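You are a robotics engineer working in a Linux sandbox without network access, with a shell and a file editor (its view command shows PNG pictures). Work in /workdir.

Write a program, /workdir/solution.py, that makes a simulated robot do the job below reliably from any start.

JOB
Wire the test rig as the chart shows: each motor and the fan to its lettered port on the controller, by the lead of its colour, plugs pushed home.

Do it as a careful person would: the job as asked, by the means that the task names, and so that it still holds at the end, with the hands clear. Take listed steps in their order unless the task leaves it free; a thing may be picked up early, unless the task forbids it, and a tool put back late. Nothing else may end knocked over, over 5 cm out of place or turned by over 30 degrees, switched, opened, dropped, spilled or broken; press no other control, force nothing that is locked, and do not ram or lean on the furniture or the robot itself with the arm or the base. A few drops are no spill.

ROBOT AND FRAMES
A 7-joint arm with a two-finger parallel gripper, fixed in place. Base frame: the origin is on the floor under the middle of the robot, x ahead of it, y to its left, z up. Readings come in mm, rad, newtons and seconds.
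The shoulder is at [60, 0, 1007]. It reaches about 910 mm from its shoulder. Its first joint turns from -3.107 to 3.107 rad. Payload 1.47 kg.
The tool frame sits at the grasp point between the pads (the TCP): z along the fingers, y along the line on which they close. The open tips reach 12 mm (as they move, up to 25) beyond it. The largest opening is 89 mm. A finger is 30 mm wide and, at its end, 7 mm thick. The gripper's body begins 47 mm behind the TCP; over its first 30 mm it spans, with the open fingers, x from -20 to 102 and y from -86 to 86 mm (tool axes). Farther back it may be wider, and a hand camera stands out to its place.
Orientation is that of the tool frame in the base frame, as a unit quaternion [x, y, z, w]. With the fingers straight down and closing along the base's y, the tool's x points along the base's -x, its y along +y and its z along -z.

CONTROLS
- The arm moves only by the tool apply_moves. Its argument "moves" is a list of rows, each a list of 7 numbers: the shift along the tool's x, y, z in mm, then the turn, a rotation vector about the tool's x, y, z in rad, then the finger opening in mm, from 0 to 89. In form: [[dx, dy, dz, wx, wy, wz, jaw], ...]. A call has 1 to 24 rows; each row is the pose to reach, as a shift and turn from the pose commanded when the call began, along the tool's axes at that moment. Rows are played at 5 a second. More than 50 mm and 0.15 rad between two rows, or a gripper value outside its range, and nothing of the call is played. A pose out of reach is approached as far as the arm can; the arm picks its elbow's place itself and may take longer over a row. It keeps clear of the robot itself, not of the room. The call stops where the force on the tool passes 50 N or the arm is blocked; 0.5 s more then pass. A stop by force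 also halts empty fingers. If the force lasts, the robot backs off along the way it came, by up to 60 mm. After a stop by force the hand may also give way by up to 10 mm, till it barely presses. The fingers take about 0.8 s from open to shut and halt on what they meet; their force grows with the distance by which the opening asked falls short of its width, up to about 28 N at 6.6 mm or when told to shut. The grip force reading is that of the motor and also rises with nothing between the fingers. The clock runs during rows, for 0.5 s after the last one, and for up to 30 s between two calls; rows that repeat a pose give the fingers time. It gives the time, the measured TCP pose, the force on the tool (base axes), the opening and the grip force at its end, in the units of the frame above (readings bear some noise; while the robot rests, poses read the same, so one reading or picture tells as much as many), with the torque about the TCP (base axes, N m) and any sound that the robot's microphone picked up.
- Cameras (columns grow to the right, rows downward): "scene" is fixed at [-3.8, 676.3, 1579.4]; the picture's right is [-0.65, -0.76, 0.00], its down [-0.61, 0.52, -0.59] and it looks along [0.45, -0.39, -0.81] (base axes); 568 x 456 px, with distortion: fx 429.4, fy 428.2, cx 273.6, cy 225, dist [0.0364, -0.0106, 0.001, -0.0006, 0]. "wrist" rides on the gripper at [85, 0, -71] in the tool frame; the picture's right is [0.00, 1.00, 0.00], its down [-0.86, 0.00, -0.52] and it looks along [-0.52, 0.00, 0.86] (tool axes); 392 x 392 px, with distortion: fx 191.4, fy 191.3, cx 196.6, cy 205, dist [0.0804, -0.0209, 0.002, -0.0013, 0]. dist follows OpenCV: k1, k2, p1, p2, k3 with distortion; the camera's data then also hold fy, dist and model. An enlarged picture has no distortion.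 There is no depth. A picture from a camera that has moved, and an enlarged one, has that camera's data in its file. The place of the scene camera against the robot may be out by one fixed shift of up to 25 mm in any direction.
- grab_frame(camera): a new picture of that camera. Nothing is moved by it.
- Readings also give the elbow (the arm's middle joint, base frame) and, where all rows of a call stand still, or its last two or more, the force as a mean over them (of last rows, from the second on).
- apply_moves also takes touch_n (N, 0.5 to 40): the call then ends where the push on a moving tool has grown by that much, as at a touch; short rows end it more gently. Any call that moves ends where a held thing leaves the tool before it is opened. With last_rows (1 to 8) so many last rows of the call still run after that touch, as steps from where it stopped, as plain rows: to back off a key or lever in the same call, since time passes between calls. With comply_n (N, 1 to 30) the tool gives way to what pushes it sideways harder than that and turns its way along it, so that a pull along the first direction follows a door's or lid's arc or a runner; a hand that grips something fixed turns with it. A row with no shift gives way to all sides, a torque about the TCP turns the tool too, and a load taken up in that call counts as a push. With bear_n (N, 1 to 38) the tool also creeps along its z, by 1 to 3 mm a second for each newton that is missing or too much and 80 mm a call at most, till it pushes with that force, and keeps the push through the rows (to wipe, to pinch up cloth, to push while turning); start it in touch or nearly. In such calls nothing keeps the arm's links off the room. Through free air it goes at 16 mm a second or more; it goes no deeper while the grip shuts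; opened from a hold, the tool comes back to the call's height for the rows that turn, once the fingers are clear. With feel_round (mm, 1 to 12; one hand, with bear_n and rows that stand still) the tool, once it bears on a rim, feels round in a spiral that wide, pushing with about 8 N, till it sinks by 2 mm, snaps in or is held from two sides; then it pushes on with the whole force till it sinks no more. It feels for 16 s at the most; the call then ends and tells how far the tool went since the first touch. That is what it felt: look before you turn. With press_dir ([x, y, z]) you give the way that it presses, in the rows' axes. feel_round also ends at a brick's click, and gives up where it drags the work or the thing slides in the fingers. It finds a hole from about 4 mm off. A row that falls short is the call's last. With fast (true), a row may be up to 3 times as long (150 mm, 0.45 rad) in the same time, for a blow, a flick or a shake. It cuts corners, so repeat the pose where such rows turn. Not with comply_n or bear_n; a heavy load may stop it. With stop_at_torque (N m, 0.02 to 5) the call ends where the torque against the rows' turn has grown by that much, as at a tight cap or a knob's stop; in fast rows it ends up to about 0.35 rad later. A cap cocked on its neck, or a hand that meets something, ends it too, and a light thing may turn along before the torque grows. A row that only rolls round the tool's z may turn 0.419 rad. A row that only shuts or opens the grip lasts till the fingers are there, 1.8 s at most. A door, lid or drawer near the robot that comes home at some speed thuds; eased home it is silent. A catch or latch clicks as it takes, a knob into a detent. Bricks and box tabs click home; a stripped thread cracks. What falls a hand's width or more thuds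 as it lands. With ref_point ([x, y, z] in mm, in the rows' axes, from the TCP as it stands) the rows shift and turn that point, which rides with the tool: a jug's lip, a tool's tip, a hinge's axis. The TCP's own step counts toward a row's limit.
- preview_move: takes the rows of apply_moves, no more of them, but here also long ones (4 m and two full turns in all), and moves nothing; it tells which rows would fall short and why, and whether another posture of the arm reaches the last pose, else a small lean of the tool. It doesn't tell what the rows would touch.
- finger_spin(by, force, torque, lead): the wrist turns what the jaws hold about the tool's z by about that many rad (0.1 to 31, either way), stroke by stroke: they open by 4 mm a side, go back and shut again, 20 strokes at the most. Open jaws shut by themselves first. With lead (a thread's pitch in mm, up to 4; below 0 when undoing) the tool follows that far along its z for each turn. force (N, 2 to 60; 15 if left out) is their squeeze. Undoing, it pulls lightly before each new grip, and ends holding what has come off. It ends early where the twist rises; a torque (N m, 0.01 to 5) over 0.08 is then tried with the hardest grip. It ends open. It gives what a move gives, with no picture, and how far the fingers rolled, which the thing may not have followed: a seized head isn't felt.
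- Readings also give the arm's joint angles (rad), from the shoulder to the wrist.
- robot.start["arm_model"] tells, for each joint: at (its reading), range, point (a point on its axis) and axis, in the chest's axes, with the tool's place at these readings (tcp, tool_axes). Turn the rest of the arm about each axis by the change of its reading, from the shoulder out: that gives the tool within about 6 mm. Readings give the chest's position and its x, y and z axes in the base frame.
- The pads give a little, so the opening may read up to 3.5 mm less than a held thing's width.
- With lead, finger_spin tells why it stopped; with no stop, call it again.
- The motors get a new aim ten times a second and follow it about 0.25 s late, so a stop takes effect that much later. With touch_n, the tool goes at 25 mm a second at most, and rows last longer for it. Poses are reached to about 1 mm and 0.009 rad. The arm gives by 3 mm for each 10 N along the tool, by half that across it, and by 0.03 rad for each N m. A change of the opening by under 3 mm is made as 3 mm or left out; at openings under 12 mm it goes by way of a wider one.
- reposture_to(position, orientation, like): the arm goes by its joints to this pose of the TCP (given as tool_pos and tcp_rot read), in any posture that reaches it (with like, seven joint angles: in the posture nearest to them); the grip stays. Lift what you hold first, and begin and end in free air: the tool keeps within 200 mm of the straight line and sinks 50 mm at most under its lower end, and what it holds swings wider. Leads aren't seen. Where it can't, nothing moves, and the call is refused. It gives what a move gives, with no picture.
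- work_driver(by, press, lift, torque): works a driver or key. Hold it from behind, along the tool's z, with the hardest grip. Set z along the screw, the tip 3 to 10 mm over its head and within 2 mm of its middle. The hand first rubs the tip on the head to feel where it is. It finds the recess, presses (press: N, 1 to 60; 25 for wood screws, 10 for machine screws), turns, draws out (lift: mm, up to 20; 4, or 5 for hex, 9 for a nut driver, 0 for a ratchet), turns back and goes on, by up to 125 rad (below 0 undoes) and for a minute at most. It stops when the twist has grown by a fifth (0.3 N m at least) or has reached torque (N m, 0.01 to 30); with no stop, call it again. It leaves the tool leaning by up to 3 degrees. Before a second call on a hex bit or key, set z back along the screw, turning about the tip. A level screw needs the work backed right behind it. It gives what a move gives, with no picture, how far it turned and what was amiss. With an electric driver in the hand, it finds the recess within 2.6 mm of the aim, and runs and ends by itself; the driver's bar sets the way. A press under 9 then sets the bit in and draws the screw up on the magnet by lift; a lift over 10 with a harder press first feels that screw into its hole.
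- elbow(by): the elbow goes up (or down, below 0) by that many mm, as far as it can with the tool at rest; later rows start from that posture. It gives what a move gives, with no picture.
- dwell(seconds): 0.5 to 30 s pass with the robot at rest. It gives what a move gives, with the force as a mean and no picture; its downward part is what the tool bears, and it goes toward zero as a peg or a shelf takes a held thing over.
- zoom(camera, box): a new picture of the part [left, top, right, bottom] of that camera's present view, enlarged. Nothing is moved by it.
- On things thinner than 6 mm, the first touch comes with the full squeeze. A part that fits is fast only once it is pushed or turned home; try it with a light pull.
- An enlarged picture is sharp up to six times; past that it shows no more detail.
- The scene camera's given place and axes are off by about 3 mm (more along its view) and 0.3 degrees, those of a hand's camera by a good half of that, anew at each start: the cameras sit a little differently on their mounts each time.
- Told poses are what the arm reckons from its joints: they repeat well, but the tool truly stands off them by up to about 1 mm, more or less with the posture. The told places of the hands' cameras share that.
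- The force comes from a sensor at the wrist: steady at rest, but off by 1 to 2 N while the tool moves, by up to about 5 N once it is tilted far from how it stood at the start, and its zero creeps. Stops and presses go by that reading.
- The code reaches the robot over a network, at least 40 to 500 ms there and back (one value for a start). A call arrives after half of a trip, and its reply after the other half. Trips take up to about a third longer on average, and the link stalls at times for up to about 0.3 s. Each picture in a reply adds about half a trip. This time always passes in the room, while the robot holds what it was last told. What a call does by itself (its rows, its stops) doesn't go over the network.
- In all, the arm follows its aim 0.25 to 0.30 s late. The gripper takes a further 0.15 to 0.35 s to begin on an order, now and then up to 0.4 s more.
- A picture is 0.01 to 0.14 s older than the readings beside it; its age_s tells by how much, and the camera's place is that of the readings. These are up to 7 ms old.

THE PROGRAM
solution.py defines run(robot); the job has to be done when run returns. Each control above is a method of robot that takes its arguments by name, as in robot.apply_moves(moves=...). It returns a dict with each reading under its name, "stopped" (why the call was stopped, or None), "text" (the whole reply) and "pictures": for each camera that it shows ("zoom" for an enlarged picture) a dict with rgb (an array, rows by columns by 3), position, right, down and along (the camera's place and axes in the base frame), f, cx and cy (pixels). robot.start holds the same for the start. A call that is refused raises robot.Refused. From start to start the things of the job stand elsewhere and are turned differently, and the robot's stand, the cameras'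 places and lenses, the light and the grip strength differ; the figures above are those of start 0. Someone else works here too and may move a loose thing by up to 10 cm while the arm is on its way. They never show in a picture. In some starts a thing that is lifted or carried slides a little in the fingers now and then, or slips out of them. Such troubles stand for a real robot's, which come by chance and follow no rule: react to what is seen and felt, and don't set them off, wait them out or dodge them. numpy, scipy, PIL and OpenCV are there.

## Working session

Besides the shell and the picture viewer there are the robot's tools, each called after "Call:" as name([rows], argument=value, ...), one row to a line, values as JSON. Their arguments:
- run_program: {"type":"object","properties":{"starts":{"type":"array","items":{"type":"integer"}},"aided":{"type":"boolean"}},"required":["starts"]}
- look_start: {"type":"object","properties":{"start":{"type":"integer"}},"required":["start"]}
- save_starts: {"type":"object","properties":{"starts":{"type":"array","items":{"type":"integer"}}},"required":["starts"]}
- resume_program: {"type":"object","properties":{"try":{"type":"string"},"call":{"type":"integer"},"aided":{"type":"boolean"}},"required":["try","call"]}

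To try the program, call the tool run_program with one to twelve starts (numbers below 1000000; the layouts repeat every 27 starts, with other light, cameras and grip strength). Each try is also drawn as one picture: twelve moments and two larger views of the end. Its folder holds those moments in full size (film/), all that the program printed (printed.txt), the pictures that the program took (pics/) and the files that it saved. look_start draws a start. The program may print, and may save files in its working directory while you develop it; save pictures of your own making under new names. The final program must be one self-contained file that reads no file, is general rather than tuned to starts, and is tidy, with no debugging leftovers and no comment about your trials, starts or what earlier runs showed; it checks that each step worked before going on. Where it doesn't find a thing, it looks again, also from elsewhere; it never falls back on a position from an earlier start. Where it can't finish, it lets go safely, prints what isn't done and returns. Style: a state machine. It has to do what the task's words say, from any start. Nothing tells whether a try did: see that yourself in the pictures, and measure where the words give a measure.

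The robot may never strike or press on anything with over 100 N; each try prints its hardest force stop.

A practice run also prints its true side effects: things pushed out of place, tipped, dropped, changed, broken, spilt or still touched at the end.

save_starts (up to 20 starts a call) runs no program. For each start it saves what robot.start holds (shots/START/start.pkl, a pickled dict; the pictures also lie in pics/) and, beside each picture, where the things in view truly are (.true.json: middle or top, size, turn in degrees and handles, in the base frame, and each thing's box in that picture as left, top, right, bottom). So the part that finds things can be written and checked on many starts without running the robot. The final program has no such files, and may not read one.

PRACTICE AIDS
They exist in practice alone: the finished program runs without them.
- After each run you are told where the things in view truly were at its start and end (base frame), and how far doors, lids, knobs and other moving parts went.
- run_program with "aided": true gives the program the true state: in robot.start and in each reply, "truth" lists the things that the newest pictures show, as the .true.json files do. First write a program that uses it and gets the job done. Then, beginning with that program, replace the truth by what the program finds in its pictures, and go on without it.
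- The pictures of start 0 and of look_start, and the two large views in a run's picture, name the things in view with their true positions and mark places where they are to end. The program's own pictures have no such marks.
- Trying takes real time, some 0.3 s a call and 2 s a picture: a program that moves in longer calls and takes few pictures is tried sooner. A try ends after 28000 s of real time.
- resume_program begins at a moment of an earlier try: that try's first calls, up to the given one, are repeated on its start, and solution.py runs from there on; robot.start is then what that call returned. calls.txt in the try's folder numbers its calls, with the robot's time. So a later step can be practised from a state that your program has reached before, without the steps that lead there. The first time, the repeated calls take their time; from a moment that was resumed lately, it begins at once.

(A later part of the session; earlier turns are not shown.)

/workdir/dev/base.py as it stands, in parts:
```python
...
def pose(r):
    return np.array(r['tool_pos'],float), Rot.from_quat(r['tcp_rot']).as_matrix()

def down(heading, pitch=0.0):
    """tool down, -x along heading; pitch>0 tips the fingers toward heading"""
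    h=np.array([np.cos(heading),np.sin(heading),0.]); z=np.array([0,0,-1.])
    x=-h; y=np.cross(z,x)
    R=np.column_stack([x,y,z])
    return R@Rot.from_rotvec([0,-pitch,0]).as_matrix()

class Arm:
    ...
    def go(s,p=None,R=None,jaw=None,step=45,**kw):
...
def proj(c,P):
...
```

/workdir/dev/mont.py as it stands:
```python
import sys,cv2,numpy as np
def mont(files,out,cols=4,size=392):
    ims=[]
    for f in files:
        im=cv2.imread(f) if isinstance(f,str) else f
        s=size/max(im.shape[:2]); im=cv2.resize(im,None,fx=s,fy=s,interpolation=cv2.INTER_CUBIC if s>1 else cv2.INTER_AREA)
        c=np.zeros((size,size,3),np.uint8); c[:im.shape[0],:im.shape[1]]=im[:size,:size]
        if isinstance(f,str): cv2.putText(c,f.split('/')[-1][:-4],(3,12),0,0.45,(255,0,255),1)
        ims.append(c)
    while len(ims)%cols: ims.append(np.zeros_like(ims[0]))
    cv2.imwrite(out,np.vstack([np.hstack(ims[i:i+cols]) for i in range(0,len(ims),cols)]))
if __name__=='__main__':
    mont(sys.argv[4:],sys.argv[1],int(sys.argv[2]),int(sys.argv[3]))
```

View /workdir/v/a.png

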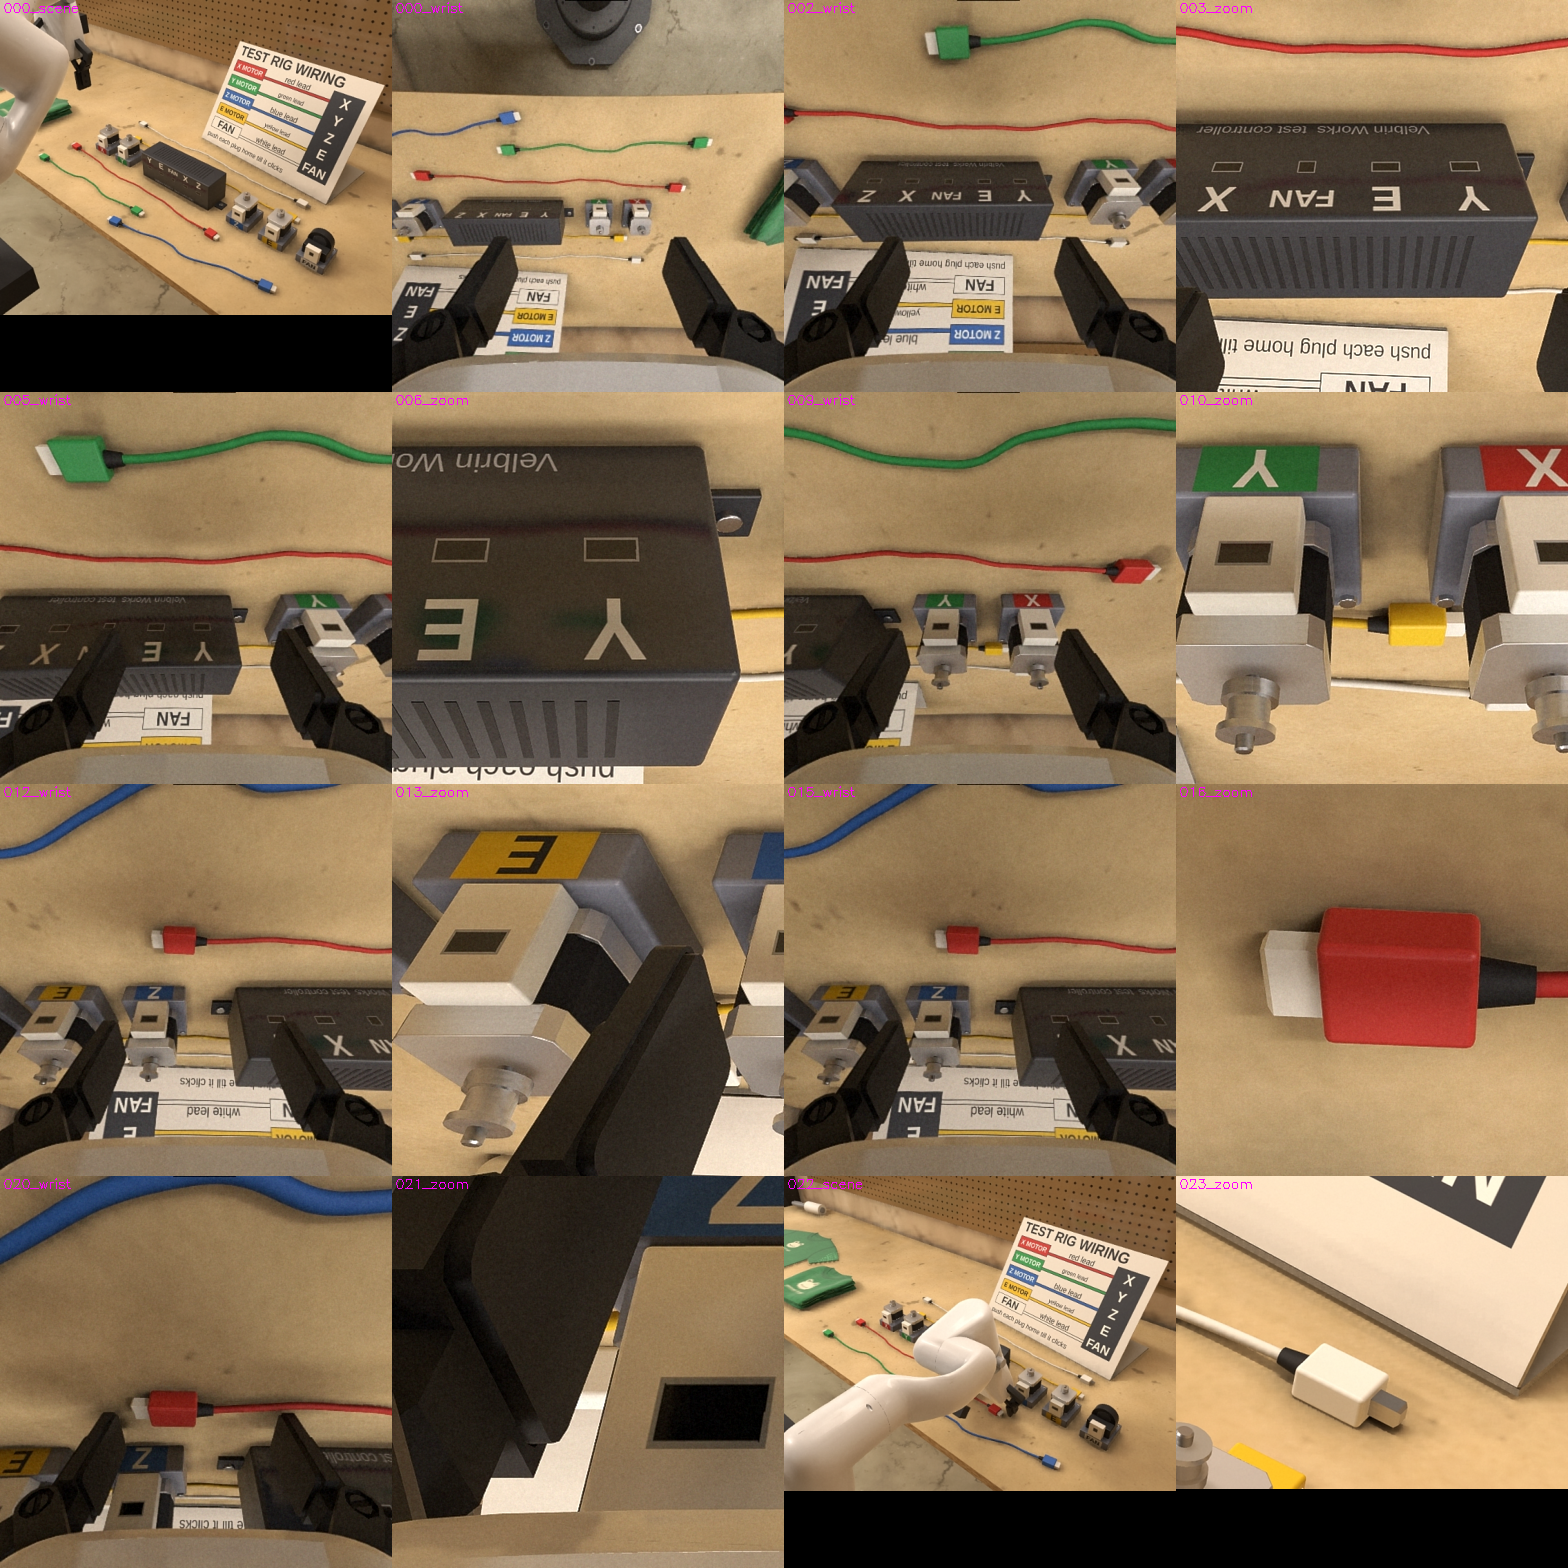

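```bash
cd /workdir; cat > dev/kin.py <<'EOF'
import numpy as np, pickle, json
from scipy.spatial.transform import Rotation as Rot
from scipy.optimize import least_squares
def rotm(a,t):
    K=np.array([[0,-a[2],a[1]],[a[2],0,-a[0]],[-a[1],a[0],0]])
    return np.eye(3)+np.sin(t)*K+(1-np.cos(t))*K@K
class Kin:
    def __init__(s,start):
        m=start['arm_model']; s.at=np.array(m['at']); s.lim=np.array(m['range'])
        o=np.array(start['chest position'])
        s.pt=np.array(m['point'])+o; s.ax=np.array(m['axis']); s.ax/=np.linalg.norm(s.ax,axis=1)[:,None]
        s.tcp=np.array(m['tcp'])+o; s.R0=np.array(m['tool_axes']).T
    def fk(s,q):
        R=np.eye(3); t=np.zeros(3); P=[];A=[]
        for i in range(7):
            P.append(R@s.pt[i]+t);A.append(R@s.ax[i])
            Ri=rotm(s.ax[i],q[i]-s.at[i]); t=t+R@(s.pt[i]-Ri@s.pt[i]); R=R@Ri
        return R@s.tcp+t,R@s.R0,np.array(P),np.array(A)
if __name__=='__main__':
    for i in (0,3,7):
        d=pickle.load(open(f'shots/{i}/start.pkl','rb')); k=Kin(d)
        p,R,P,A=k.fk(np.zeros(7)); print(np.round(p,1),np.round(R,3)); print(np.round(P,1)); print(np.round(A,3))
    print(k.fk([1.232, -1.407, -1.292, 2.381, -1.395, 1.382, -2.63])[0])
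    for i in range(27):
        t=json.load(open(f'shots/{i}/pics/000_scene.true.json'))
        print(i,[(x['name'][0]+x['name'][-4],int(np.hypot(x['centre'][0]-60,x['centre'][1]))) for x in t['things'] if x['name'][0] in 'rgbyw' and x['name'][-4:] in('plug','lead')])
EOF
python3 dev/kin.py
```

```text
[-4.1000e+01  1.0000e-01  1.8893e+03] [[-1.  0.  0.]
 [-0. -1. -0.]
 [ 0. -0.  1.]]
[[ 6.0000e+01  0.0000e+00  1.0071e+03]
 [ 6.0000e+01  0.0000e+00  1.0071e+03]
 [ 6.0100e+01  0.0000e+00  1.3001e+03]
 [ 1.1250e+02  1.0000e-01  1.3001e+03]
 [ 3.5000e+01  1.0000e-01  1.6425e+03]
 [ 3.5000e+01  1.0000e-01  1.6425e+03]
 [-4.1000e+01  1.0000e-01  1.7395e+03]]
[[ 0.  0.  1.]
 [-0.  1.  0.]
 [-0.  0.  1.]
 [-0.  1. -0.]
 [-0. -0.  1.]
 [-0.  1. -0.]
 [ 0. -0.  1.]]
[-4.1000e+01  1.0000e-01  1.8893e+03] [[-1.  0. -0.]
 [-0. -1. -0.]
 [-0. -0.  1.]]
[[ 6.0000e+01  1.0000e-01  1.0070e+03]
 [ 6.0000e+01  1.0000e-01  1.0070e+03]
 [ 6.0000e+01  1.0000e-01  1.3000e+03]
 [ 1.1250e+02  1.0000e-01  1.3000e+03]
 [ 3.5100e+01  1.0000e-01  1.6425e+03]
 [ 3.5100e+01  1.0000e-01  1.6425e+03]
 [-4.1000e+01  1.0000e-01  1.7395e+03]]
[[ 0.  0.  1.]
 [ 0.  1.  0.]
 [ 0.  0.  1.]
 [ 0.  1. -0.]
 [-0.  0.  1.]
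 [-0.  1. -0.]
 [-0. -0.  1.]]
[-4.1000e+01 -2.0000e-01  1.8892e+03] [[-1. -0.  0.]
 [ 0. -1. -0.]
 [ 0. -0.  1.]]
[[ 6.0000e+01 -1.0000e-01  1.0070e+03]
 [ 6.0000e+01 -1.0000e-01  1.0070e+03]
 [ 6.0000e+01 -2.0000e-01  1.3000e+03]
 [ 1.1250e+02 -2.0000e-01  1.3000e+03]
 [ 3.5000e+01 -2.0000e-01  1.6425e+03]
 [ 3.5000e+01 -2.0000e-01  1.6425e+03]
 [-4.1000e+01 -2.0000e-01  1.7394e+03]]
[[ 0.  0.  1.]
 [ 0.  1.  0.]
 [-0. -0.  1.]
 [ 0.  1.  0.]
 [-0. -0.  1.]
 [ 0.  1. -0.]
 [ 0. -0.  1.]]
[ 480.05683686 -148.82924922  899.61457541]
0 [('rl', 469), ('rp', 550), ('rp', 517), ('gl', 513), ('gp', 588), ('gp', 494), ('bl', 473), ('bp', 411), ('bp', 586), ('yl', 653), ('yp', 643), ('yp', 757), ('wl', 678), ('wp', 741), ('wp', 726)]
1 [('rl', 453), ('rp', 461), ('rp', 578), ('gl', 485), ('gp', 539), ('gp', 492), ('bl', 521), ('bp', 391), ('bp', 675), ('yl', 648), ('yp', 653), ('yp', 739), ('wl', 718), ('wp', 717), ('wp', 821)]
2 [('rl', 352), ('rp', 391), ('rp', 475), ('gl', 439), ('gp', 563), ('gp', 363), ('bl', 467), ('bp', 429), ('bp', 563), ('yl', 605), ('yp', 659), ('yp', 655), ('wl', 641), ('wp', 680), ('wp', 721)]
3 [('rl', 467), ('rp', 521), ('rp', 551), ('gl', 444), ('gp', 462), ('gp', 496), ('bl', 477), ('bp', 425), ('bp', 583), ('yl', 680), ('yp', 629), ('yp', 807), ('wl', 647), ('wp', 744), ('wp', 666)]
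4 [('rl', 519), ('rp', 618), ('rp', 537), ('gl', 454), ('gp', 559), ('gp', 403), ('bl', 555), ('bp', 479), ('bp', 656), ('yl', 703), ('yp', 719), ('yp', 777), ('wl', 737), ('wp', 766), ('wp', 813)]
5 [('rl', 393), ('rp', 355), ('rp', 560), ('gl', 372), ('gp', 480), ('gp', 331), ('bl', 428), ('bp', 325), ('bp', 570), ('yl', 627), ('yp', 611), ('yp', 737), ('wl', 594), ('wp', 671), ('wp', 644)]
6 [('rl', 375), ('rp', 428), ('rp', 500), ('gl', 346), ('gp', 437), ('gp', 336), ('bl', 457), ('bp', 405), ('bp', 566), ('yl', 581), ('yp', 525), ('yp', 737), ('wl', 543), ('wp', 575), ('wp', 635)]
7 [('rl', 424), ('rp', 457), ('rp', 531), ('gl', 342), ('gp', 383), ('gp', 387), ('bl', 468), ('bp', 333), ('bp', 625), ('yl', 599), ('yp', 569), ('yp', 723), ('wl', 655), ('wp', 652), ('wp', 769)]
8 [('rl', 477), ('rp', 526), ('rp', 558), ('gl', 386), ('gp', 471), ('gp', 373), ('bl', 522), ('bp', 407), ('bp', 665), ('yl', 677), ('yp', 632), ('yp', 805), ('wl', 715), ('wp', 721), ('wp', 814)]
9 [('rl', 429), ('rp', 505), ('rp', 495), ('gl', 358), ('gp', 462), ('gp', 328), ('bl', 584), ('bp', 475), ('bp', 722), ('yl', 657), ('yp', 682), ('yp', 733), ('wl', 657), ('wp', 724), ('wp', 707)]
10 [('rl', 510), ('rp', 536), ('rp', 608), ('gl', 509), ('gp', 532), ('gp', 546), ('bl', 575), ('bp', 476), ('bp', 707), ('yl', 679), ('yp', 729), ('yp', 722), ('wl', 735), ('wp', 726), ('wp', 843)]
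11 [('rl', 517), ('rp', 625), ('rp', 532), ('gl', 410), ('gp', 492), ('gp', 396), ('bl', 520), ('bp', 438), ('bp', 644), ('yl', 686), ('yp', 643), ('yp', 813), ('wl', 718), ('wp', 793), ('wp', 757)]
12 [('rl', 483), ('rp', 591), ('rp', 504), ('gl', 483), ('gp', 485), ('gp', 535), ('bl', 502), ('bp', 409), ('bp', 635), ('yl', 731), ('yp', 666), ('yp', 854), ('wl', 685), ('wp', 709), ('wp', 757)]
13 [('rl', 406), ('rp', 438), ('rp', 551), ('gl', 443), ('gp', 509), ('gp', 445), ('bl', 529), ('bp', 464), ('bp', 642), ('yl', 597), ('yp', 636), ('yp', 664), ('wl', 658), ('wp', 704), ('wp', 726)]
14 [('rl', 414), ('rp', 497), ('rp', 477), ('gl', 421), ('gp', 546), ('gp', 347), ('bl', 429), ('bp', 393), ('bp', 528), ('yl', 645), ('yp', 736), ('yp', 657), ('wl', 642), ('wp', 660), ('wp', 738)]
15 [('rl', 384), ('rp', 454), ('rp', 479), ('gl', 402), ('gp', 520), ('gp', 343), ('bl', 504), ('bp', 364), ('bp', 663), ('yl', 643), ('yp', 700), ('yp', 671), ('wl', 681), ('wp', 744), ('wp', 729)]
16 [('rl', 380), ('rp', 426), ('rp', 489), ('gl', 357), ('gp', 433), ('gp', 361), ('bl', 435), ('bp', 330), ('bp', 579), ('yl', 551), ('yp', 541), ('yp', 667), ('wl', 647), ('wp', 579), ('wp', 813)]
17 [('rl', 374), ('rp', 454), ('rp', 453), ('gl', 338), ('gp', 469), ('gp', 270), ('bl', 469), ('bp', 398), ('bp', 592), ('yl', 608), ('yp', 562), ('yp', 744), ('wl', 617), ('wp', 580), ('wp', 764)]
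18 [('rl', 493), ('rp', 511), ('rp', 596), ('gl', 431), ('gp', 511), ('gp', 416), ('bl', 547), ('bp', 462), ('bp', 669), ('yl', 725), ('yp', 666), ('yp', 860), ('wl', 743), ('wp', 731), ('wp', 853)]
19 [('rl', 531), ('rp', 634), ('rp', 542), ('gl', 445), ('gp', 544), ('gp', 404), ('bl', 542), ('bp', 434), ('bp', 683), ('yl', 717), ('yp', 669), ('yp', 844), ('wl', 705), ('wp', 709), ('wp', 806)]
20 [('rl', 484), ('rp', 568), ('rp', 517), ('gl', 487), ('gp', 607), ('gp', 412), ('bl', 565), ('bp', 525), ('bp', 660), ('yl', 648), ('yp', 645), ('yp', 745), ('wl', 716), ('wp', 811), ('wp', 725)]
21 [('rl', 416), ('rp', 469), ('rp', 509), ('gl', 355), ('gp', 464), ('gp', 316), ('bl', 525), ('bp', 458), ('bp', 638), ('yl', 640), ('yp', 630), ('yp', 721), ('wl', 649), ('wp', 720), ('wp', 682)]
22 [('rl', 453), ('rp', 547), ('rp', 493), ('gl', 479), ('gp', 623), ('gp', 368), ('bl', 581), ('bp', 497), ('bp', 703), ('yl', 649), ('yp', 645), ('yp', 746), ('wl', 678), ('wp', 690), ('wp', 775)]
23 [('rl', 421), ('rp', 505), ('rp', 483), ('gl', 469), ('gp', 552), ('gp', 445), ('bl', 485), ('bp', 421), ('bp', 592), ('yl', 622), ('yp', 635), ('yp', 709), ('wl', 678), ('wp', 721), ('wp', 751)]
24 [('rl', 477), ('rp', 454), ('rp', 617), ('gl', 474), ('gp', 532), ('gp', 477), ('bl', 449), ('bp', 360), ('bp', 581), ('yl', 645), ('yp', 658), ('yp', 730), ('wl', 681), ('wp', 731), ('wp', 743)]
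25 [('rl', 437), ('rp', 458), ('rp', 557), ('gl', 525), ('gp', 669), ('gp', 396), ('bl', 571), ('bp', 439), ('bp', 723), ('yl', 708), ('yp', 783), ('yp', 721), ('wl', 767), ('wp', 847), ('wp', 787)]
26 [('rl', 344), ('rp', 368), ('rp', 483), ('gl', 302), ('gp', 374), ('gp', 327), ('bl', 618), ('bp', 514), ('bp', 751), ('yl', 676), ('yp', 675), ('yp', 763), ('wl', 645), ('wp', 674), ('wp', 726)]
```

```bash
cd /workdir; cat >> dev/base.py <<'EOF'
def wristcam(a):
    p,R=pose(a.r); c0=a.robot.start['pictures']['wrist']; p0,R0=pose(a.robot.start)
    c=dict(c0); M=R@R0.T
    c['position']=p+M@(c0['position']-p0)
    for k in('right','down','along'): c[k]=M@c0[k]
    return c
def zoom(a,cam,P,half,tag=None):
    c=wristcam(a) if cam=='wrist' else a.robot.start['pictures']['scene']
    u,v=proj(c,P); H,W=c['rgb'].shape[:2]; hx=half*W/H
    u=min(max(u,hx),W-hx); v=min(max(v,half),H-half)
    r=a.robot.zoom(camera=cam,box=[int(u-hx),int(v-half),int(u+hx),int(v+half)])
    z=r['pictures']['zoom']
    if tag:
        z=dict(z); z['tool']=pose(a.r); z['w']=a.r['gripper_width']; pickle.dump(z,open(tag+'.pkl','wb'))
    return z
EOF
cat > dev/e2.py <<'EOF'
def run(robot):
    a=Arm(robot)
    sc=robot.start['pictures']['scene']
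    P=np.array([430,-250,930.])
    al=(P-sc['position']); al/=np.linalg.norm(al)
    ri=np.cross(al,[0,0,1]); ri/=np.linalg.norm(ri); dn=np.cross(al,ri)
    R=np.column_stack([np.cross(ri,dn),ri,dn])
    r=robot.reposture_to(position=list(P),orientation=list(Rot.from_matrix(R).as_quat())); a.r=r; a.p,a.R=P,R
    print(r['text'])
    for w in (89,50,30,18,0):
        a.go(jaw=w); a.go(); zoom(a,'scene',P-dn*60,90,f'gf{w}')
    a.go(jaw=18)
    zoom(a,'scene',P,38,'gfz')
    R2=R@Rot.from_rotvec([0,0,np.pi/2]).as_matrix()
    r=robot.reposture_to(position=list(P),orientation=list(Rot.from_matrix(R2).as_quat())); a.r=r; a.p,a.R=P,R2
    print(r['text'])
    zoom(a,'scene',P-dn*60,90,'gs18'); zoom(a,'scene',P,38,'gsz')
    zoom(a,'wrist',P+dn*15,50,'gw18')
    a.go(jaw=89)
    def rp(P,R):
        r=robot.reposture_to(position=list(map(float,P)),orientation=list(Rot.from_matrix(R).as_quat())); a.r=r; a.p,a.R=np.array(P,float),R
        print(r['text']); a.go()
    rp([470,-165,900],down(0,0.5))
    a.go([470,-165,830])
    zoom(a,'wrist',[540,-165,780],130,'c0')
    zoom(a,'wrist',[540,-165,780],33,'c1')
    a.go([470,-130,830]); zoom(a,'wrist',[540,-130,780],33,'c2')
    a.go([470,30,830]); zoom(a,'wrist',[540,30,780],80,'m0')
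    a.go([470,0,830]); zoom(a,'wrist',[540,0,780],33,'m1')
    a.go([470,0,950])
    rp([470,-450,900],down(0,0.5))
    a.go([470,-450,830]); zoom(a,'wrist',[540,-450,780],80,'m2')
    a.go([470,-485,830]); zoom(a,'wrist',[540,-485,780],33,'m3')
    a.go([470,-450,950])
    for i,y in enumerate((-450,-250,30)):
        rp([570-60*(i==0),y,930],down(0,-0.1) if i==0 else down(0,-0.3))
        zoom(a,'wrist',[570,y,780],110,f't{i}')
    rp([620,110,880],down(0,0.2))
    a.go([690,110,830]); zoom(a,'wrist',[703,112,746],33,'w0')
    a.go([650,110,950])
    rp([560,200,900],down(-0.8,0.4))
    a.go([660,190,810]); zoom(a,'wrist',[703,112,746],33,'w1')
    a.go([560,200,900])
    rp([480,230,900],down(-np.pi/2,0.5)); a.go([487,225,790]); zoom(a,'wrist',[487,170,746],33,'r0')
    r=a.go([1100,200,900]); print(r['text'])
EOF
cat dev/base.py dev/e2.py > solution.py
```

```text
(no output)
```

Call:
run_program(starts=[7])

```text
start 7: the program ran to its end; ended at 78 s after 66 calls; force stops 0; side effects: none; picture: runs/005_start7/film.png
truly, at the start (base frame, mm): red lead middle [475.0, -91.0, 742.0]; red plug middle [487.0, 165.0, 746.0], turned -3.0 degrees; red plug middle [463.0, -347.0, 746.0], turned 177.0 degrees; green lead middle [402.0, 8.0, 743.0]; green plug middle [395.0, 187.0, 746.0], turned 2.0 degrees; green plug middle [408.0, -170.0, 746.0], turned -178.0 degrees; blue lead middle [388.0, -334.0, 743.0]; blue plug middle [354.0, -158.0, 746.0], turned 11.0 degrees; blue plug middle [423.0, -510.0, 746.0], turned -169.0 degrees; yellow lead middle [625.0, -199.0, 743.0]; yellow plug middle [627.0, 58.0, 746.0], turned 0.0 degrees; yellow plug middle [623.0, -455.0, 746.0], turned 180.0 degrees; white lead middle [693.0, -172.0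, 742.0]; white plug middle [703.0, 110.0, 746.0], turned -2.0 degrees; white plug middle [682.0, -453.0, 746.0], turned 178.0 degrees
truly, at the end (base frame, mm): red lead middle [475.0, -91.0, 742.0]; red plug middle [487.0, 165.0, 746.0], turned -3.0 degrees; red plug middle [463.0, -347.0, 746.0], turned 177.0 degrees; green lead middle [402.0, 8.0, 743.0]; green plug middle [395.0, 187.0, 746.0], turned 2.0 degrees; green plug middle [408.0, -170.0, 746.0], turned -178.0 degrees; blue lead middle [388.0, -334.0, 743.0]; blue plug middle [354.0, -158.0, 746.0], turned 11.0 degrees; blue plug middle [423.0, -510.0, 746.0], turned -169.0 degrees; yellow lead middle [625.0, -199.0, 743.0]; yellow plug middle [627.0, 58.0, 746.0], turned 0.0 degrees; yellow plug middle [623.0, -455.0, 746.0], turned 180.0 degrees; white lead middle [693.0, -172.0, 742.0]; white plug middle [703.0, 110.0, 746.0], turned -2.0 degrees; white plug middle [682.0, -453.0, 746.0], turned 178.0 degrees; folded green t-shirt middle [522.0, 440.0, 771.0], turned -89.0 degrees
_force: 0.1
joint angles: [1.346, 1.204, -1.59, 1.873, 1.314, 1.307, 2.611]
elbow: [171.9, 254.9, 1113.0]
chest position: [-0.1, -0.1, 1007.0]
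chest axes: [[1.0, 0.0001, 0.0], [-0.0001, 1.0, 0.0], [0.0, 0.0, 1.0]]
go [620. 110. 880.] err [-0.3  0.1  0. ] [ 0.     -0.0003  0.    ] F [0.7, 0.1, -0.3] w 88.8 None t 58.9 []
go [690. 110. 830.] err [ 0.3  0.3 -0.1] [-0.002   0.0036 -0.0002] F [0.8, 0.3, 0.1] w 88.8 None t 60.0 []
go [650. 110. 950.] err [-0.7 -0.3  0. ] [ 0.0002 -0.0023 -0.002 ] F [0.1, 0.2, -0.6] w 88.8 None t 61.7 []
time: 67.4
tool_pos: [560.1, 200.1, 899.8]
tcp_rot: [0.383, 0.903, -0.078, 0.181]
ft_force: [-0.4, 0.4, -0.5]
moment: [-0.11, -0.08, -0.01]
gripper_width: 88.8
gripper_force: 0.1
joint angles: [1.086, 0.284, -0.62, 2.009, -0.302, 0.812, -1.648]
elbow: [145.0, 94.9, 1275.9]
chest position: [0.0, -0.1, 1007.0]
chest axes: [[1.0, 0.0, 0.0], [0.0, 1.0, 0.0], [0.0, 0.0, 1.0]]
go [560. 200. 900.] err [ 0.   0.1 -0.1] [ 0.0008  0.0036 -0.0035] F [0.0, 0.7, -0.4] w 88.8 None t 68.3 []
go [660. 190. 810.] err [ 0.4 -0.4  0.1] [ 0.0003 -0.0026 -0.0027] F [-0.2, 0.6, -0.1] w 88.8 None t 69.9 []
go [560. 200. 900.] err [-0.4  0.1 -1.6] [ 0.0007 -0.0045  0.0022] F [-0.3, 0.6, -0.7] w 88.8 None t 71.6 []
time: 73.3
tool_pos: [480.5, 230.2, 900.4]
tcp_rot: [0.685, 0.686, -0.173, 0.175]
ft_force: [-1.2, 0.6, -0.4]
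moment: [-0.13, -0.15, 0.09]
gripper_width: 88.8
gripper_force: 0.0
joint angles: [1.243, 0.4, -0.646, 1.831, -0.178, 1.281, -0.892]
elbow: [139.1, 133.9, 1261.1]
chest position: [0.0, -0.1, 1007.0]
chest axes: [[1.0, 0.0001, 0.0], [-0.0001, 1.0, 0.0], [0.0, 0.0, 1.0]]
go [480. 230. 900.] err [0.6 0.  0.4] [-0.0002 -0.002   0.0034] F [-1.2, 0.7, -0.2] w 88.8 None t 74.3 []
go [487. 225. 790.] err [ 0.2 -0.9 -0.3] [-0.0002 -0.     -0.    ] F [-1.0, 0.9, 0.0] w 88.8 None t 75.6 []
go [1100.  200.  900.] err [-400.6   15.9  -71.6] [ 0.0073 -0.0014  0.0003] F [-1.3, 1.2, 0.3] w 88.8 None t 77.8 []
time: 77.8
tool_pos: [699.4, 215.9, 828.4]
tcp_rot: [0.686, 0.686, -0.172, 0.173]
ft_force: [-1.3, 1.2, 0.3]
moment: [-0.17, -0.17, 0.11]
gripper_width: 88.8
gripper_force: 0.3
joint angles: [0.564, 1.358, -0.482, 0.346, 0.017, 1.672, -1.168]
elbow: [323.1, 138.0, 1023.0]
out of reach, approached as far as the arm can: row 5 (row 5: the arm is stretched; short by 7.0 mm and 0.0 rad)
joints allow a turn about the tool's z of: [4.363, -1.92]
chest position: [-0.1, -0.1, 1007.0]
chest axes: [[1.0, 0.0, 0.0001], [0.0, 1.0, 0.0], [-0.0001, 0.0, 1.0]]
```

```bash
cd /workdir; ls runs/005_start7/ runs/005_start7/*/ | tr '\n' ' '; grep -E "^go|reach|joint ang" runs/005_start7/printed.txt | cut -c1-170 | head -50; python3 dev/mont.py v/a.png 4 450 $(ls runs/005_start7/pics/*zoom.png | head -8); python3 dev/mont.py v/b.png 4 392 $(ls runs/005_start7/pics/*zoom.png | tail -n +9)
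```

```text
runs/005_start7/: c0.pkl c1.pkl c2.pkl calls.txt film film.png gf0.pkl gf18.pkl gf30.pkl gf50.pkl gf89.pkl gfz.pkl gs18.pkl gsz.pkl gw18.pkl m0.pkl m1.pkl m2.pkl m3.pkl pics printed.txt r0.pkl solution.py t0.pkl t1.pkl t2.pkl w0.pkl w1.pkl  runs/005_start7/film/: 00_0s.png 01_6s.png 02_11s.png 03_23s.png 04_28s.png 05_34s.png 06_40s.png 07_46s.png 08_52s.png 09_67s.png 10_73s.png 11_78s.png  runs/005_start7/pics/: 000_scene.json 000_scene.png 000_wrist.json 000_wrist.png 004_zoom.json 004_zoom.png 008_zoom.json 008_zoom.png 011_zoom.json 011_zoom.png 015_zoom.json 015_zoom.png 018_zoom.json 018_zoom.png 021_zoom.json 021_zoom.png 023_zoom.json 023_zoom.png 024_zoom.json 024_zoom.png 025_zoom.json 025_zoom.png 031_zoom.json 031_zoom.png 032_zoom.json 032_zoom.png 035_zoom.json 035_zoom.png 037_zoom.json 037_zoom.png 040_zoom.json 040_zoom.png 046_zoom.json 046_zoom.png 048_zoom.json 048_zoom.png 053_zoom.json 053_zoom.png 057_zoom.json 057_zoom.png 060_zoom.json 060_zoom.png 065_zoom.json 065_zoom.png 071_zoom.json 071_zoom.png 077_zoom.json 077_zoom.png joint angles: [-0.003, 0.162, -0.358, 2.012, -0.487, 1.288, -0.916]
go [ 430. -250.  930.] err [-0.3  0.  -0.1] [0.0028 0.0041 0.0039] F [-1.7, 0.4, 0.3] w 88.8 None t 3.5 []
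go [ 430. -250.  930.] err [-0.3  0.   0. ] [0.0028 0.0041 0.0039] F [-1.7, 0.4, 0.7] w 88.8 None t 4.4 []
go [ 430. -250.  930.] err [-0.3  0.   0. ] [0.0028 0.0041 0.0039] F [-1.9, 0.3, 0.4] w 50.2 None t 6.2 []
go [ 430. -250.  930.] err [-0.3  0.   0. ] [0.0028 0.0041 0.0039] F [-1.9, 0.5, 0.3] w 50.2 None t 7.2 []
go [ 430. -250.  930.] err [-0.3  0.   0. ] [0.0028 0.0041 0.0039] F [-1.8, 0.4, 0.5] w 30.0 None t 8.8 []
go [ 430. -250.  930.] err [-0.3  0.   0. ] [0.0028 0.0041 0.0039] F [-1.6, 0.4, 0.7] w 30.0 None t 9.8 []
go [ 430. -250.  930.] err [-0.3  0.   0. ] [0.0028 0.0041 0.0039] F [-1.6, 0.4, 0.6] w 18.2 None t 11.4 []
go [ 430. -250.  930.] err [-0.3  0.   0. ] [0.0028 0.0041 0.0039] F [-1.5, 0.4, 0.4] w 18.2 None t 12.3 []
go [ 430. -250.  930.] err [-0.3  0.   0. ] [0.0028 0.0041 0.0039] F [-1.7, 0.5, 0.3] w 0.0 None t 14.2 []
go [ 430. -250.  930.] err [-0.3  0.   0. ] [0.0028 0.0041 0.0039] F [-1.8, 0.5, 0.5] w 0.0 None t 15.1 []
go [ 430. -250.  930.] err [-0.3  0.   0. ] [0.0028 0.0041 0.0039] F [-1.6, 0.4, 0.6] w 18.2 None t 16.9 []
joint angles: [-0.026, 0.157, -0.332, 2.016, -0.49, 1.288, 0.658]
go [ 430. -250.  930.] err [ 0.2  0.3 -0.1] [0.0031 0.0001 0.0003] F [-1.6, 0.4, 0.3] w 88.8 None t 22.8 []
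joint angles: [-0.806, -0.222, 0.428, 2.616, 0.827, 0.361, 2.049]
go [ 470. -165.  900.] err [-0.1  0.5 -0.1] [0.     0.0008 0.    ] F [0.8, 0.1, -0.9] w 88.8 None t 26.2 []
go [ 470. -165.  830.] err [ 0.5 -0.3  0.3] [ 0.0014 -0.003   0.0024] F [1.0, 0.1, -0.7] w 88.8 None t 27.3 []
go [ 470. -130.  830.] err [-0.7  0.1  0.1] [-0.0005 -0.0011  0.0019] F [0.9, 0.3, -0.8] w 88.8 None t 29.0 []
go [470.  30. 830.] err [0.8 0.3 0. ] [-0.0005 -0.0011  0.0019] F [1.0, 0.7, -0.8] w 88.8 None t 31.7 []
go [470.   0. 830.] err [-0.2  0.3  0. ] [-0.0005  0.0008  0.0019] F [1.3, 0.6, -0.8] w 88.8 None t 33.6 []
go [470.   0. 950.] err [-0.7  0.3 -0.4] [-0.0019  0.0008 -0.0005] F [0.8, 0.3, -0.9] w 88.8 None t 35.5 []
joint angles: [-0.925, 0.358, -0.003, 1.883, 0.646, 0.693, 1.751]
go [ 470. -450.  900.] err [-0.1 -0.2  0.6] [ 0.0005  0.0008 -0.0019] F [0.8, 0.2, -0.8] w 88.8 None t 40.0 []
go [ 470. -450.  830.] err [ 0.7 -0.3  0.4] [0.0019 0.0008 0.0005] F [0.9, 0.3, -0.9] w 88.8 None t 41.9 []
go [ 470. -485.  830.] err [1.1 0.6 0.3] [ 0.0005  0.0008 -0.0019] F [1.0, 0.4, -0.7] w 88.8 None t 44.0 []
go [ 470. -450.  950.] err [-0.5  0.  -1.3] [ 0.0024  0.0028 -0.0014] F [0.8, 0.3, -1.0] w 88.8 None t 46.4 []
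joint angles: [-0.658, 0.702, -0.164, 1.148, 0.033, 1.372, 2.347]
go [ 510. -450.  930.] err [-0.2  0.   0. ] [-0.0001  0.     -0.002 ] F [-0.3, -0.3, -0.1] w 88.8 None t 49.8 []
joint angles: [0.089, 0.747, -0.784, 1.255, 0.328, 1.578, 2.494]
go [ 570. -250.  930.] err [ 0.1  0.1 -0.1] [-0.0003  0.001  -0.002 ] F [-0.4, -0.3, 0.3] w 88.8 None t 52.9 []
joint angles: [0.963, 1.143, -1.606, 1.487, 0.984, 1.888, 2.564]
go [570.  30. 930.] err [0.2 0.2 0.1] [0.    0.001 0.   ] F [-0.5, -0.2, -0.2] w 88.8 None t 56.0 []
joint angles: [1.346, 1.204, -1.59, 1.873, 1.314, 1.307, 2.611]
go [620. 110. 880.] err [-0.3  0.1  0. ] [ 0.     -0.0003  0.    ] F [0.7, 0.1, -0.3] w 88.8 None t 58.9 []
go [690. 110. 830.] err [ 0.3  0.3 -0.1] [-0.002   0.0036 -0.0002] F [0.8, 0.3, 0.1] w 88.8 None t 60.0 []
go [650. 110. 950.] err [-0.7 -0.3  0. ] [ 0.0002 -0.0023 -0.002 ] F [0.1, 0.2, -0.6] w 88.8 None t 61.7 []
joint angles: [1.086, 0.284, -0.62, 2.009, -0.302, 0.812, -1.648]
go [560. 200. 900.] err [ 0.   0.1 -0.1] [ 0.0008  0.0036 -0.0035] F [0.0, 0.7, -0.4] w 88.8 None t 68.3 []
go [660. 190. 810.] err [ 0.4 -0.4  0.1] [ 0.0003 -0.0026 -0.0027] F [-0.2, 0.6, -0.1] w 88.8 None t 69.9 []
go [560. 200. 900.] err [-0.4  0.1 -1.6] [ 0.0007 -0.0045  0.0022] F [-0.3, 0.6, -0.7] w 88.8 None t 71.6 []
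joint angles: [1.243, 0.4, -0.646, 1.831, -0.178, 1.281, -0.892]
go [480. 230. 900.] err [0.6 0.  0.4] [-0.0002 -0.002   0.0034] F [-1.2, 0.7, -0.2] w 88.8 None t 74.3 []
go [487. 225. 790.] err [ 0.2 -0.9 -0.3] [-0.0002 -0.     -0.    ] F [-1.0, 0.9, 0.0] w 88.8 None t 75.6 []
go [1100.  200.  900.] err [-400.6   15.9  -71.6] [ 0.0073 -0.0014  0.0003] F [-1.3, 1.2, 0.3] w 88.8 None t 77.8 []
joint angles: [0.564, 1.358, -0.482, 0.346, 0.017, 1.672, -1.168]
out of reach, approached as far as the arm can: row 5 (row 5: the arm is stretched; short by 7.0 mm and 0.0 rad)
```

View /workdir/v/a.png

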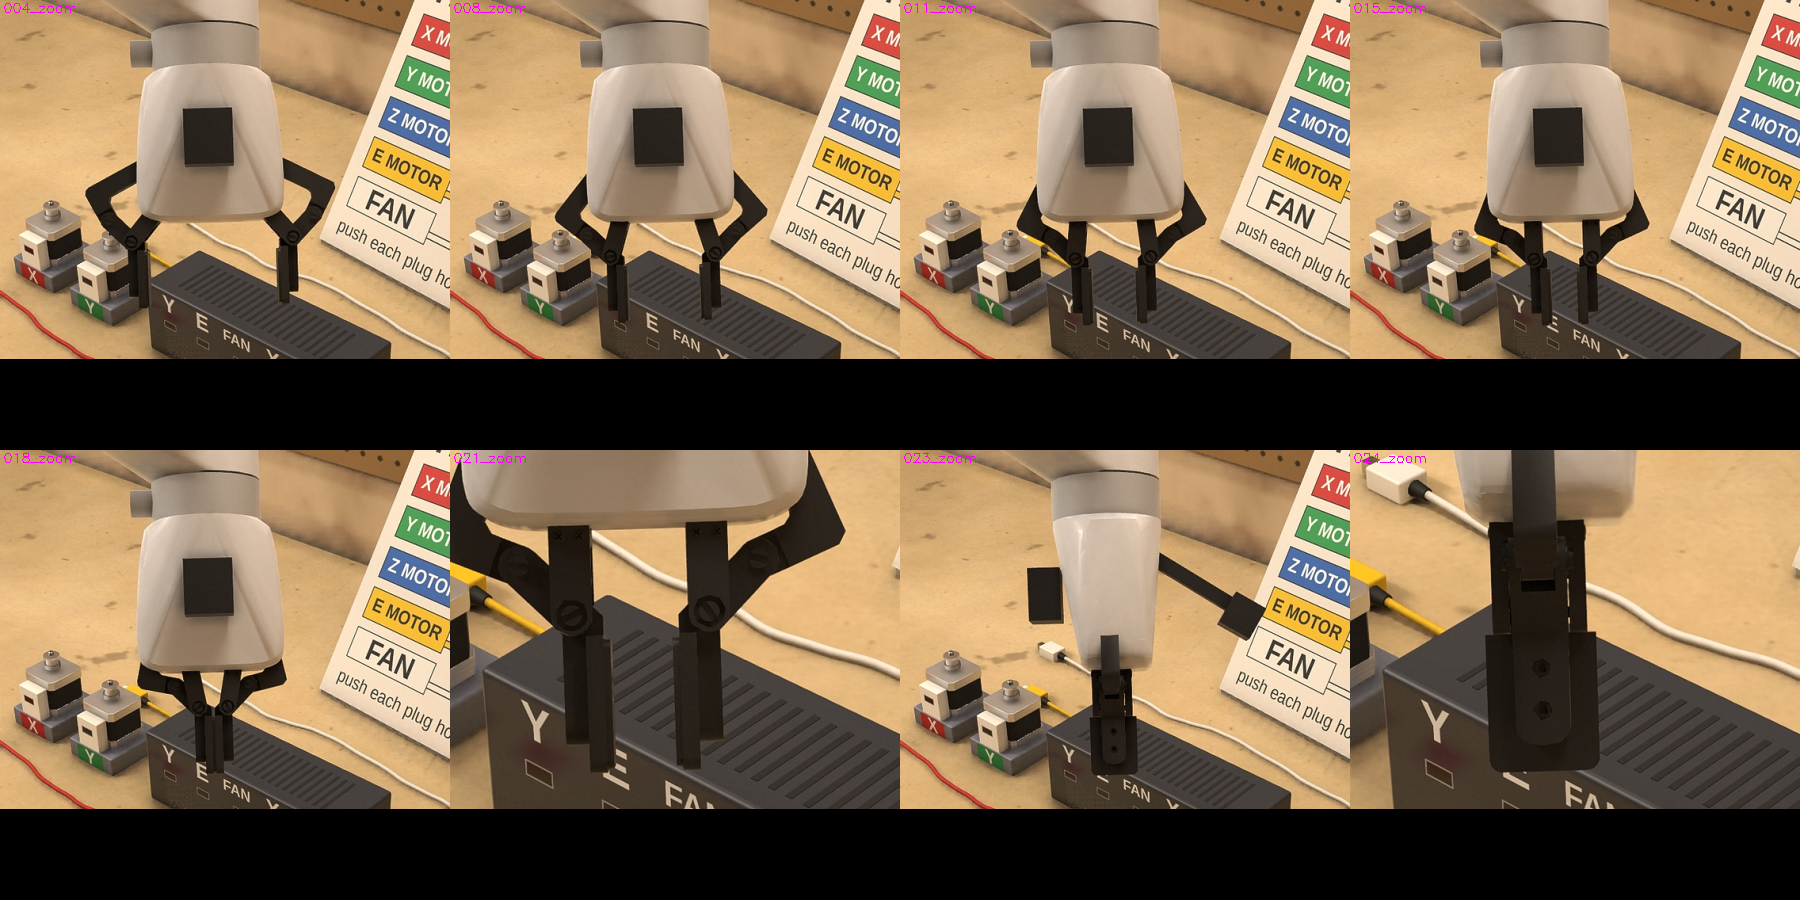

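View /workdir/v/b.png

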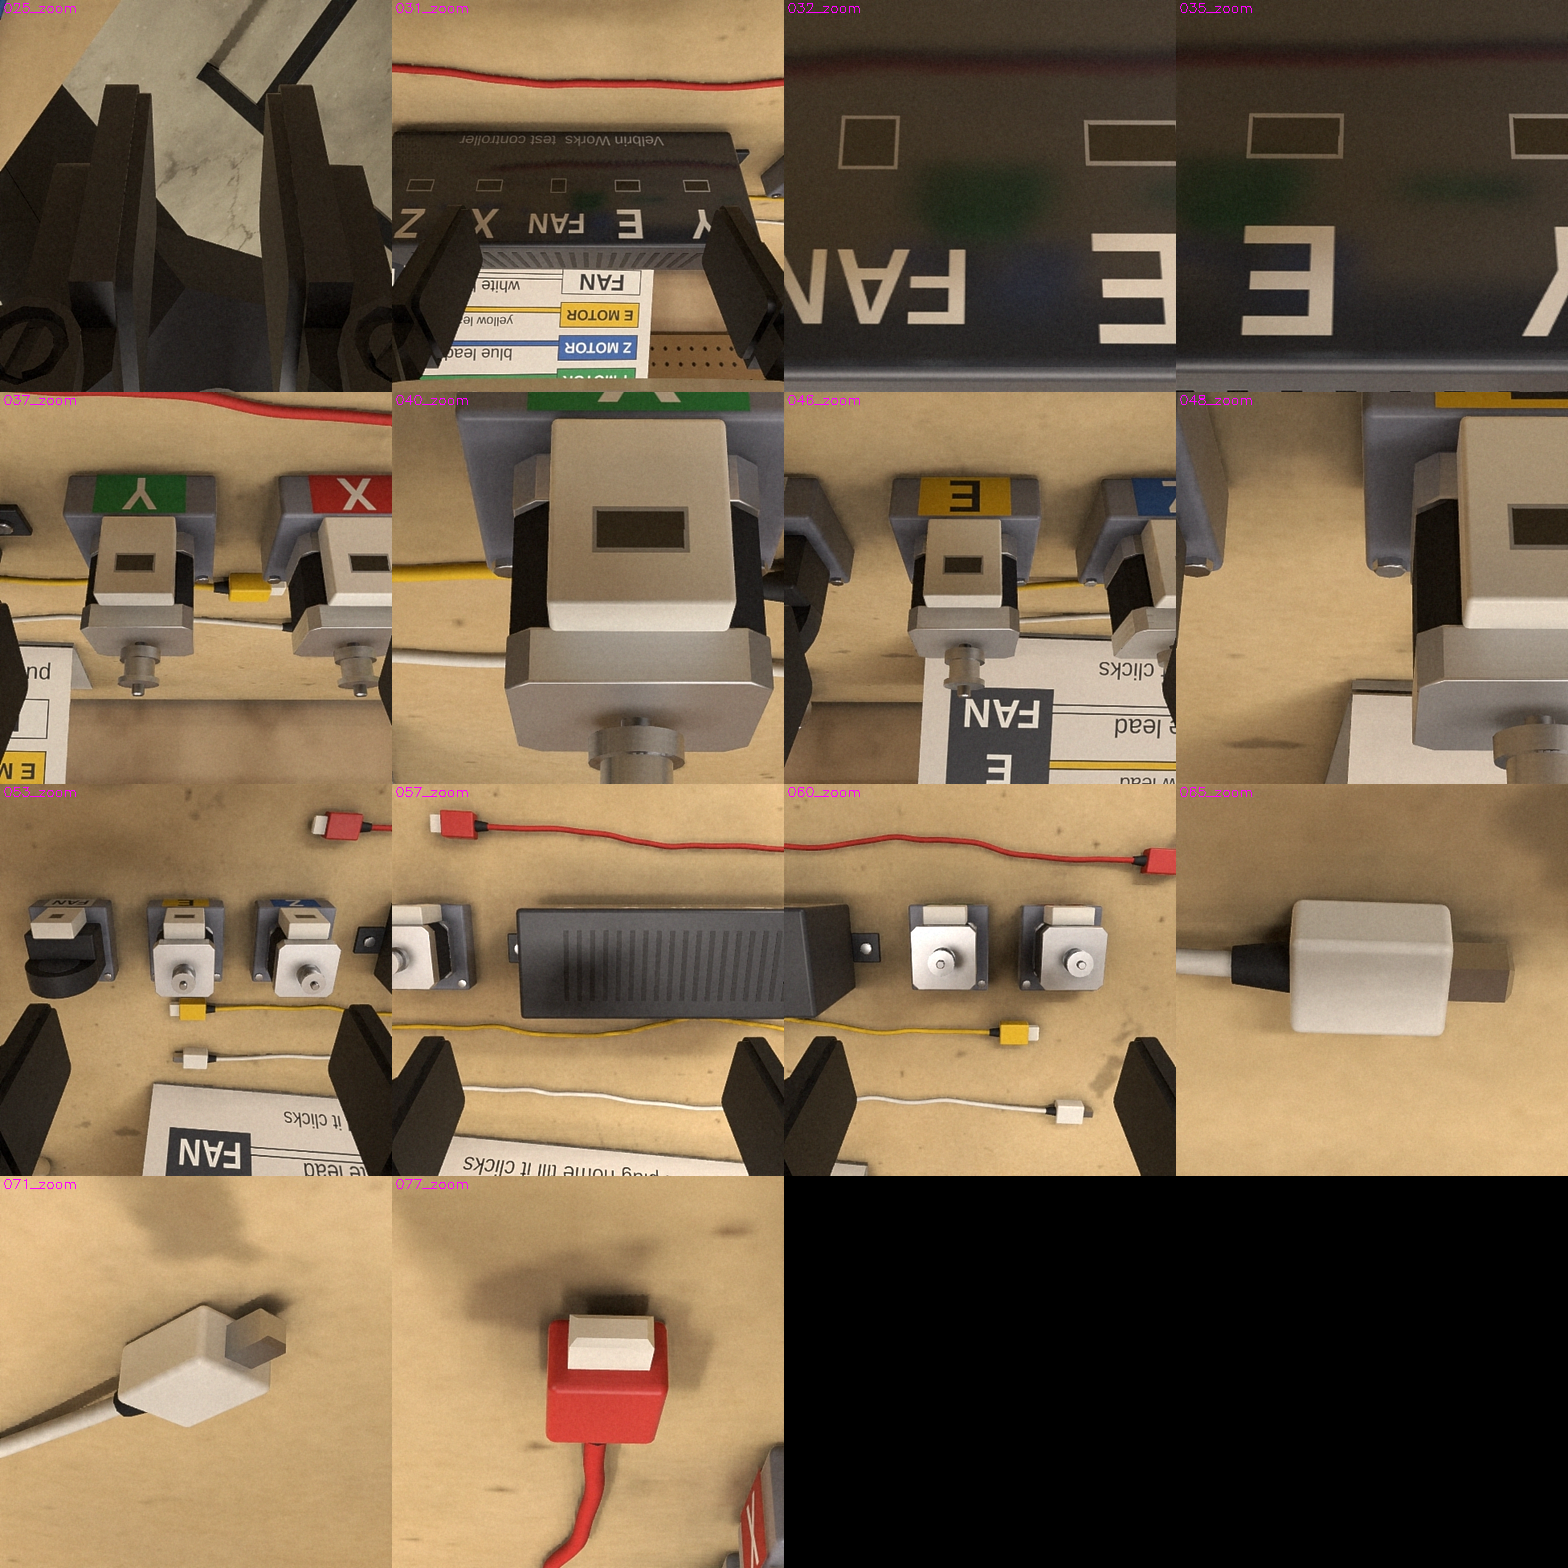

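```bash
cd /workdir; cat > dev/rect.py <<'EOF'
import sys; sys.path.insert(0,'/workdir/dev')
from base import *
def rect(c,o,ex,ey,xr,yr,s,grid=10,gamma=1.0):
    o,ex,ey=map(lambda a:np.array(a,float),(o,ex,ey))
    xs=np.arange(xr[0],xr[1],1/s); ys=np.arange(yr[1],yr[0],-1/s)
    X,Y=np.meshgrid(xs,ys); P=o+X[...,None]*ex+Y[...,None]*ey
    uv=proj(c,P).astype(np.float32)
    im=cv2.remap(np.ascontiguousarray(c['rgb'][...,::-1]),uv[...,0],uv[...,1],cv2.INTER_CUBIC)
    if gamma!=1: im=(255*(im/255.)**gamma).astype(np.uint8)
    if grid:
        ov=im.copy()
        for x in np.arange(np.ceil(xr[0]/grid)*grid,xr[1],grid):
            u=int(round((x-xr[0])*s)); cv2.line(ov,(u,0),(u,im.shape[0]),(255,255,0),1); cv2.putText(im,'%g'%x,(u+1,10),0,0.33,(255,0,255),1)
        for y in np.arange(np.ceil(yr[0]/grid)*grid,yr[1],grid):
            v=int(round((yr[1]-y)*s)); cv2.line(ov,(0,v),(im.shape[1],v),(255,255,0),1); cv2.putText(im,'%g'%y,(0,v-1),0,0.33,(255,0,255),1)
        im=cv2.addWeighted(im,0.78,ov,0.22,0)
    return im
def L(p): return pickle.load(open(p,'rb'))
def hs(ims):
    h=max(i.shape[0] for i in ims); return np.hstack([np.pad(i,((0,h-i.shape[0]),(0,4),(0,0))) for i in ims])
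def vs(ims):
    w=max(i.shape[1] for i in ims); return np.vstack([np.pad(i,((0,4),(0,w-i.shape[1]),(0,0))) for i in ims])
def ray(c,uv):
    x=(uv[0]-c['cx'])/c['f']; y=(uv[1]-c['cy'])/c.get('fy',c['f'])
    d=x*np.array(c['right'])+y*np.array(c['down'])+np.array(c['along']); return d/np.linalg.norm(d)
def tri(obs):
    A=np.zeros((3,3));b=np.zeros(3)
    for c,uv in obs:
        d=ray(c,uv); M=np.eye(3)-np.outer(d,d); A+=M; b+=M@c['position']
    return np.linalg.solve(A,b)
EOF
python3 - <<'EOF'
import sys; sys.path.insert(0,'/workdir/dev')
from rect import *
D='runs/005_start7/'
ims=[]
for n in ('gf89','gf30','gs18'):
    c=L(D+n+'.pkl'); p,R=c['tool']
    e=R[:,1] if n[1]=='f' else -R[:,0]
    ims.append(rect(c,p,e,-R[:,2],(-95,95) if n[1]=='f' else (-110,60),(-35,165),3.2,gamma=0.6))
i2=[]
for n in ('gfz','gsz'):
    c=L(D+n+'.pkl'); p,R=c['tool']
    e=R[:,1] if n[1]=='f' else -R[:,0]
    i2.append(rect(c,p,e,-R[:,2],(-50,50),(-35,50),7,grid=5,gamma=0.5))
cv2.imwrite('v/a.png',vs([hs(ims),hs(i2)]))
print(tri([(L(D+'c1.pkl'),(86,142)),(L(D+'c0.pkl'),(166.5,185))]))
print(tri([(L(D+'c2.pkl'),(119,136)),(L(D+'c0.pkl'),(235.5,186))]))
print(tri([(L(D+'m1.pkl'),(249,138)),(L(D+'m0.pkl'),(135,171))]))
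EOF
```

```text
[ 286.73055477 -155.88625233  886.11116992]
[ 517.61299715 -142.1336395   778.90362875]
[519.54119108   7.56568982 777.93029243]
```

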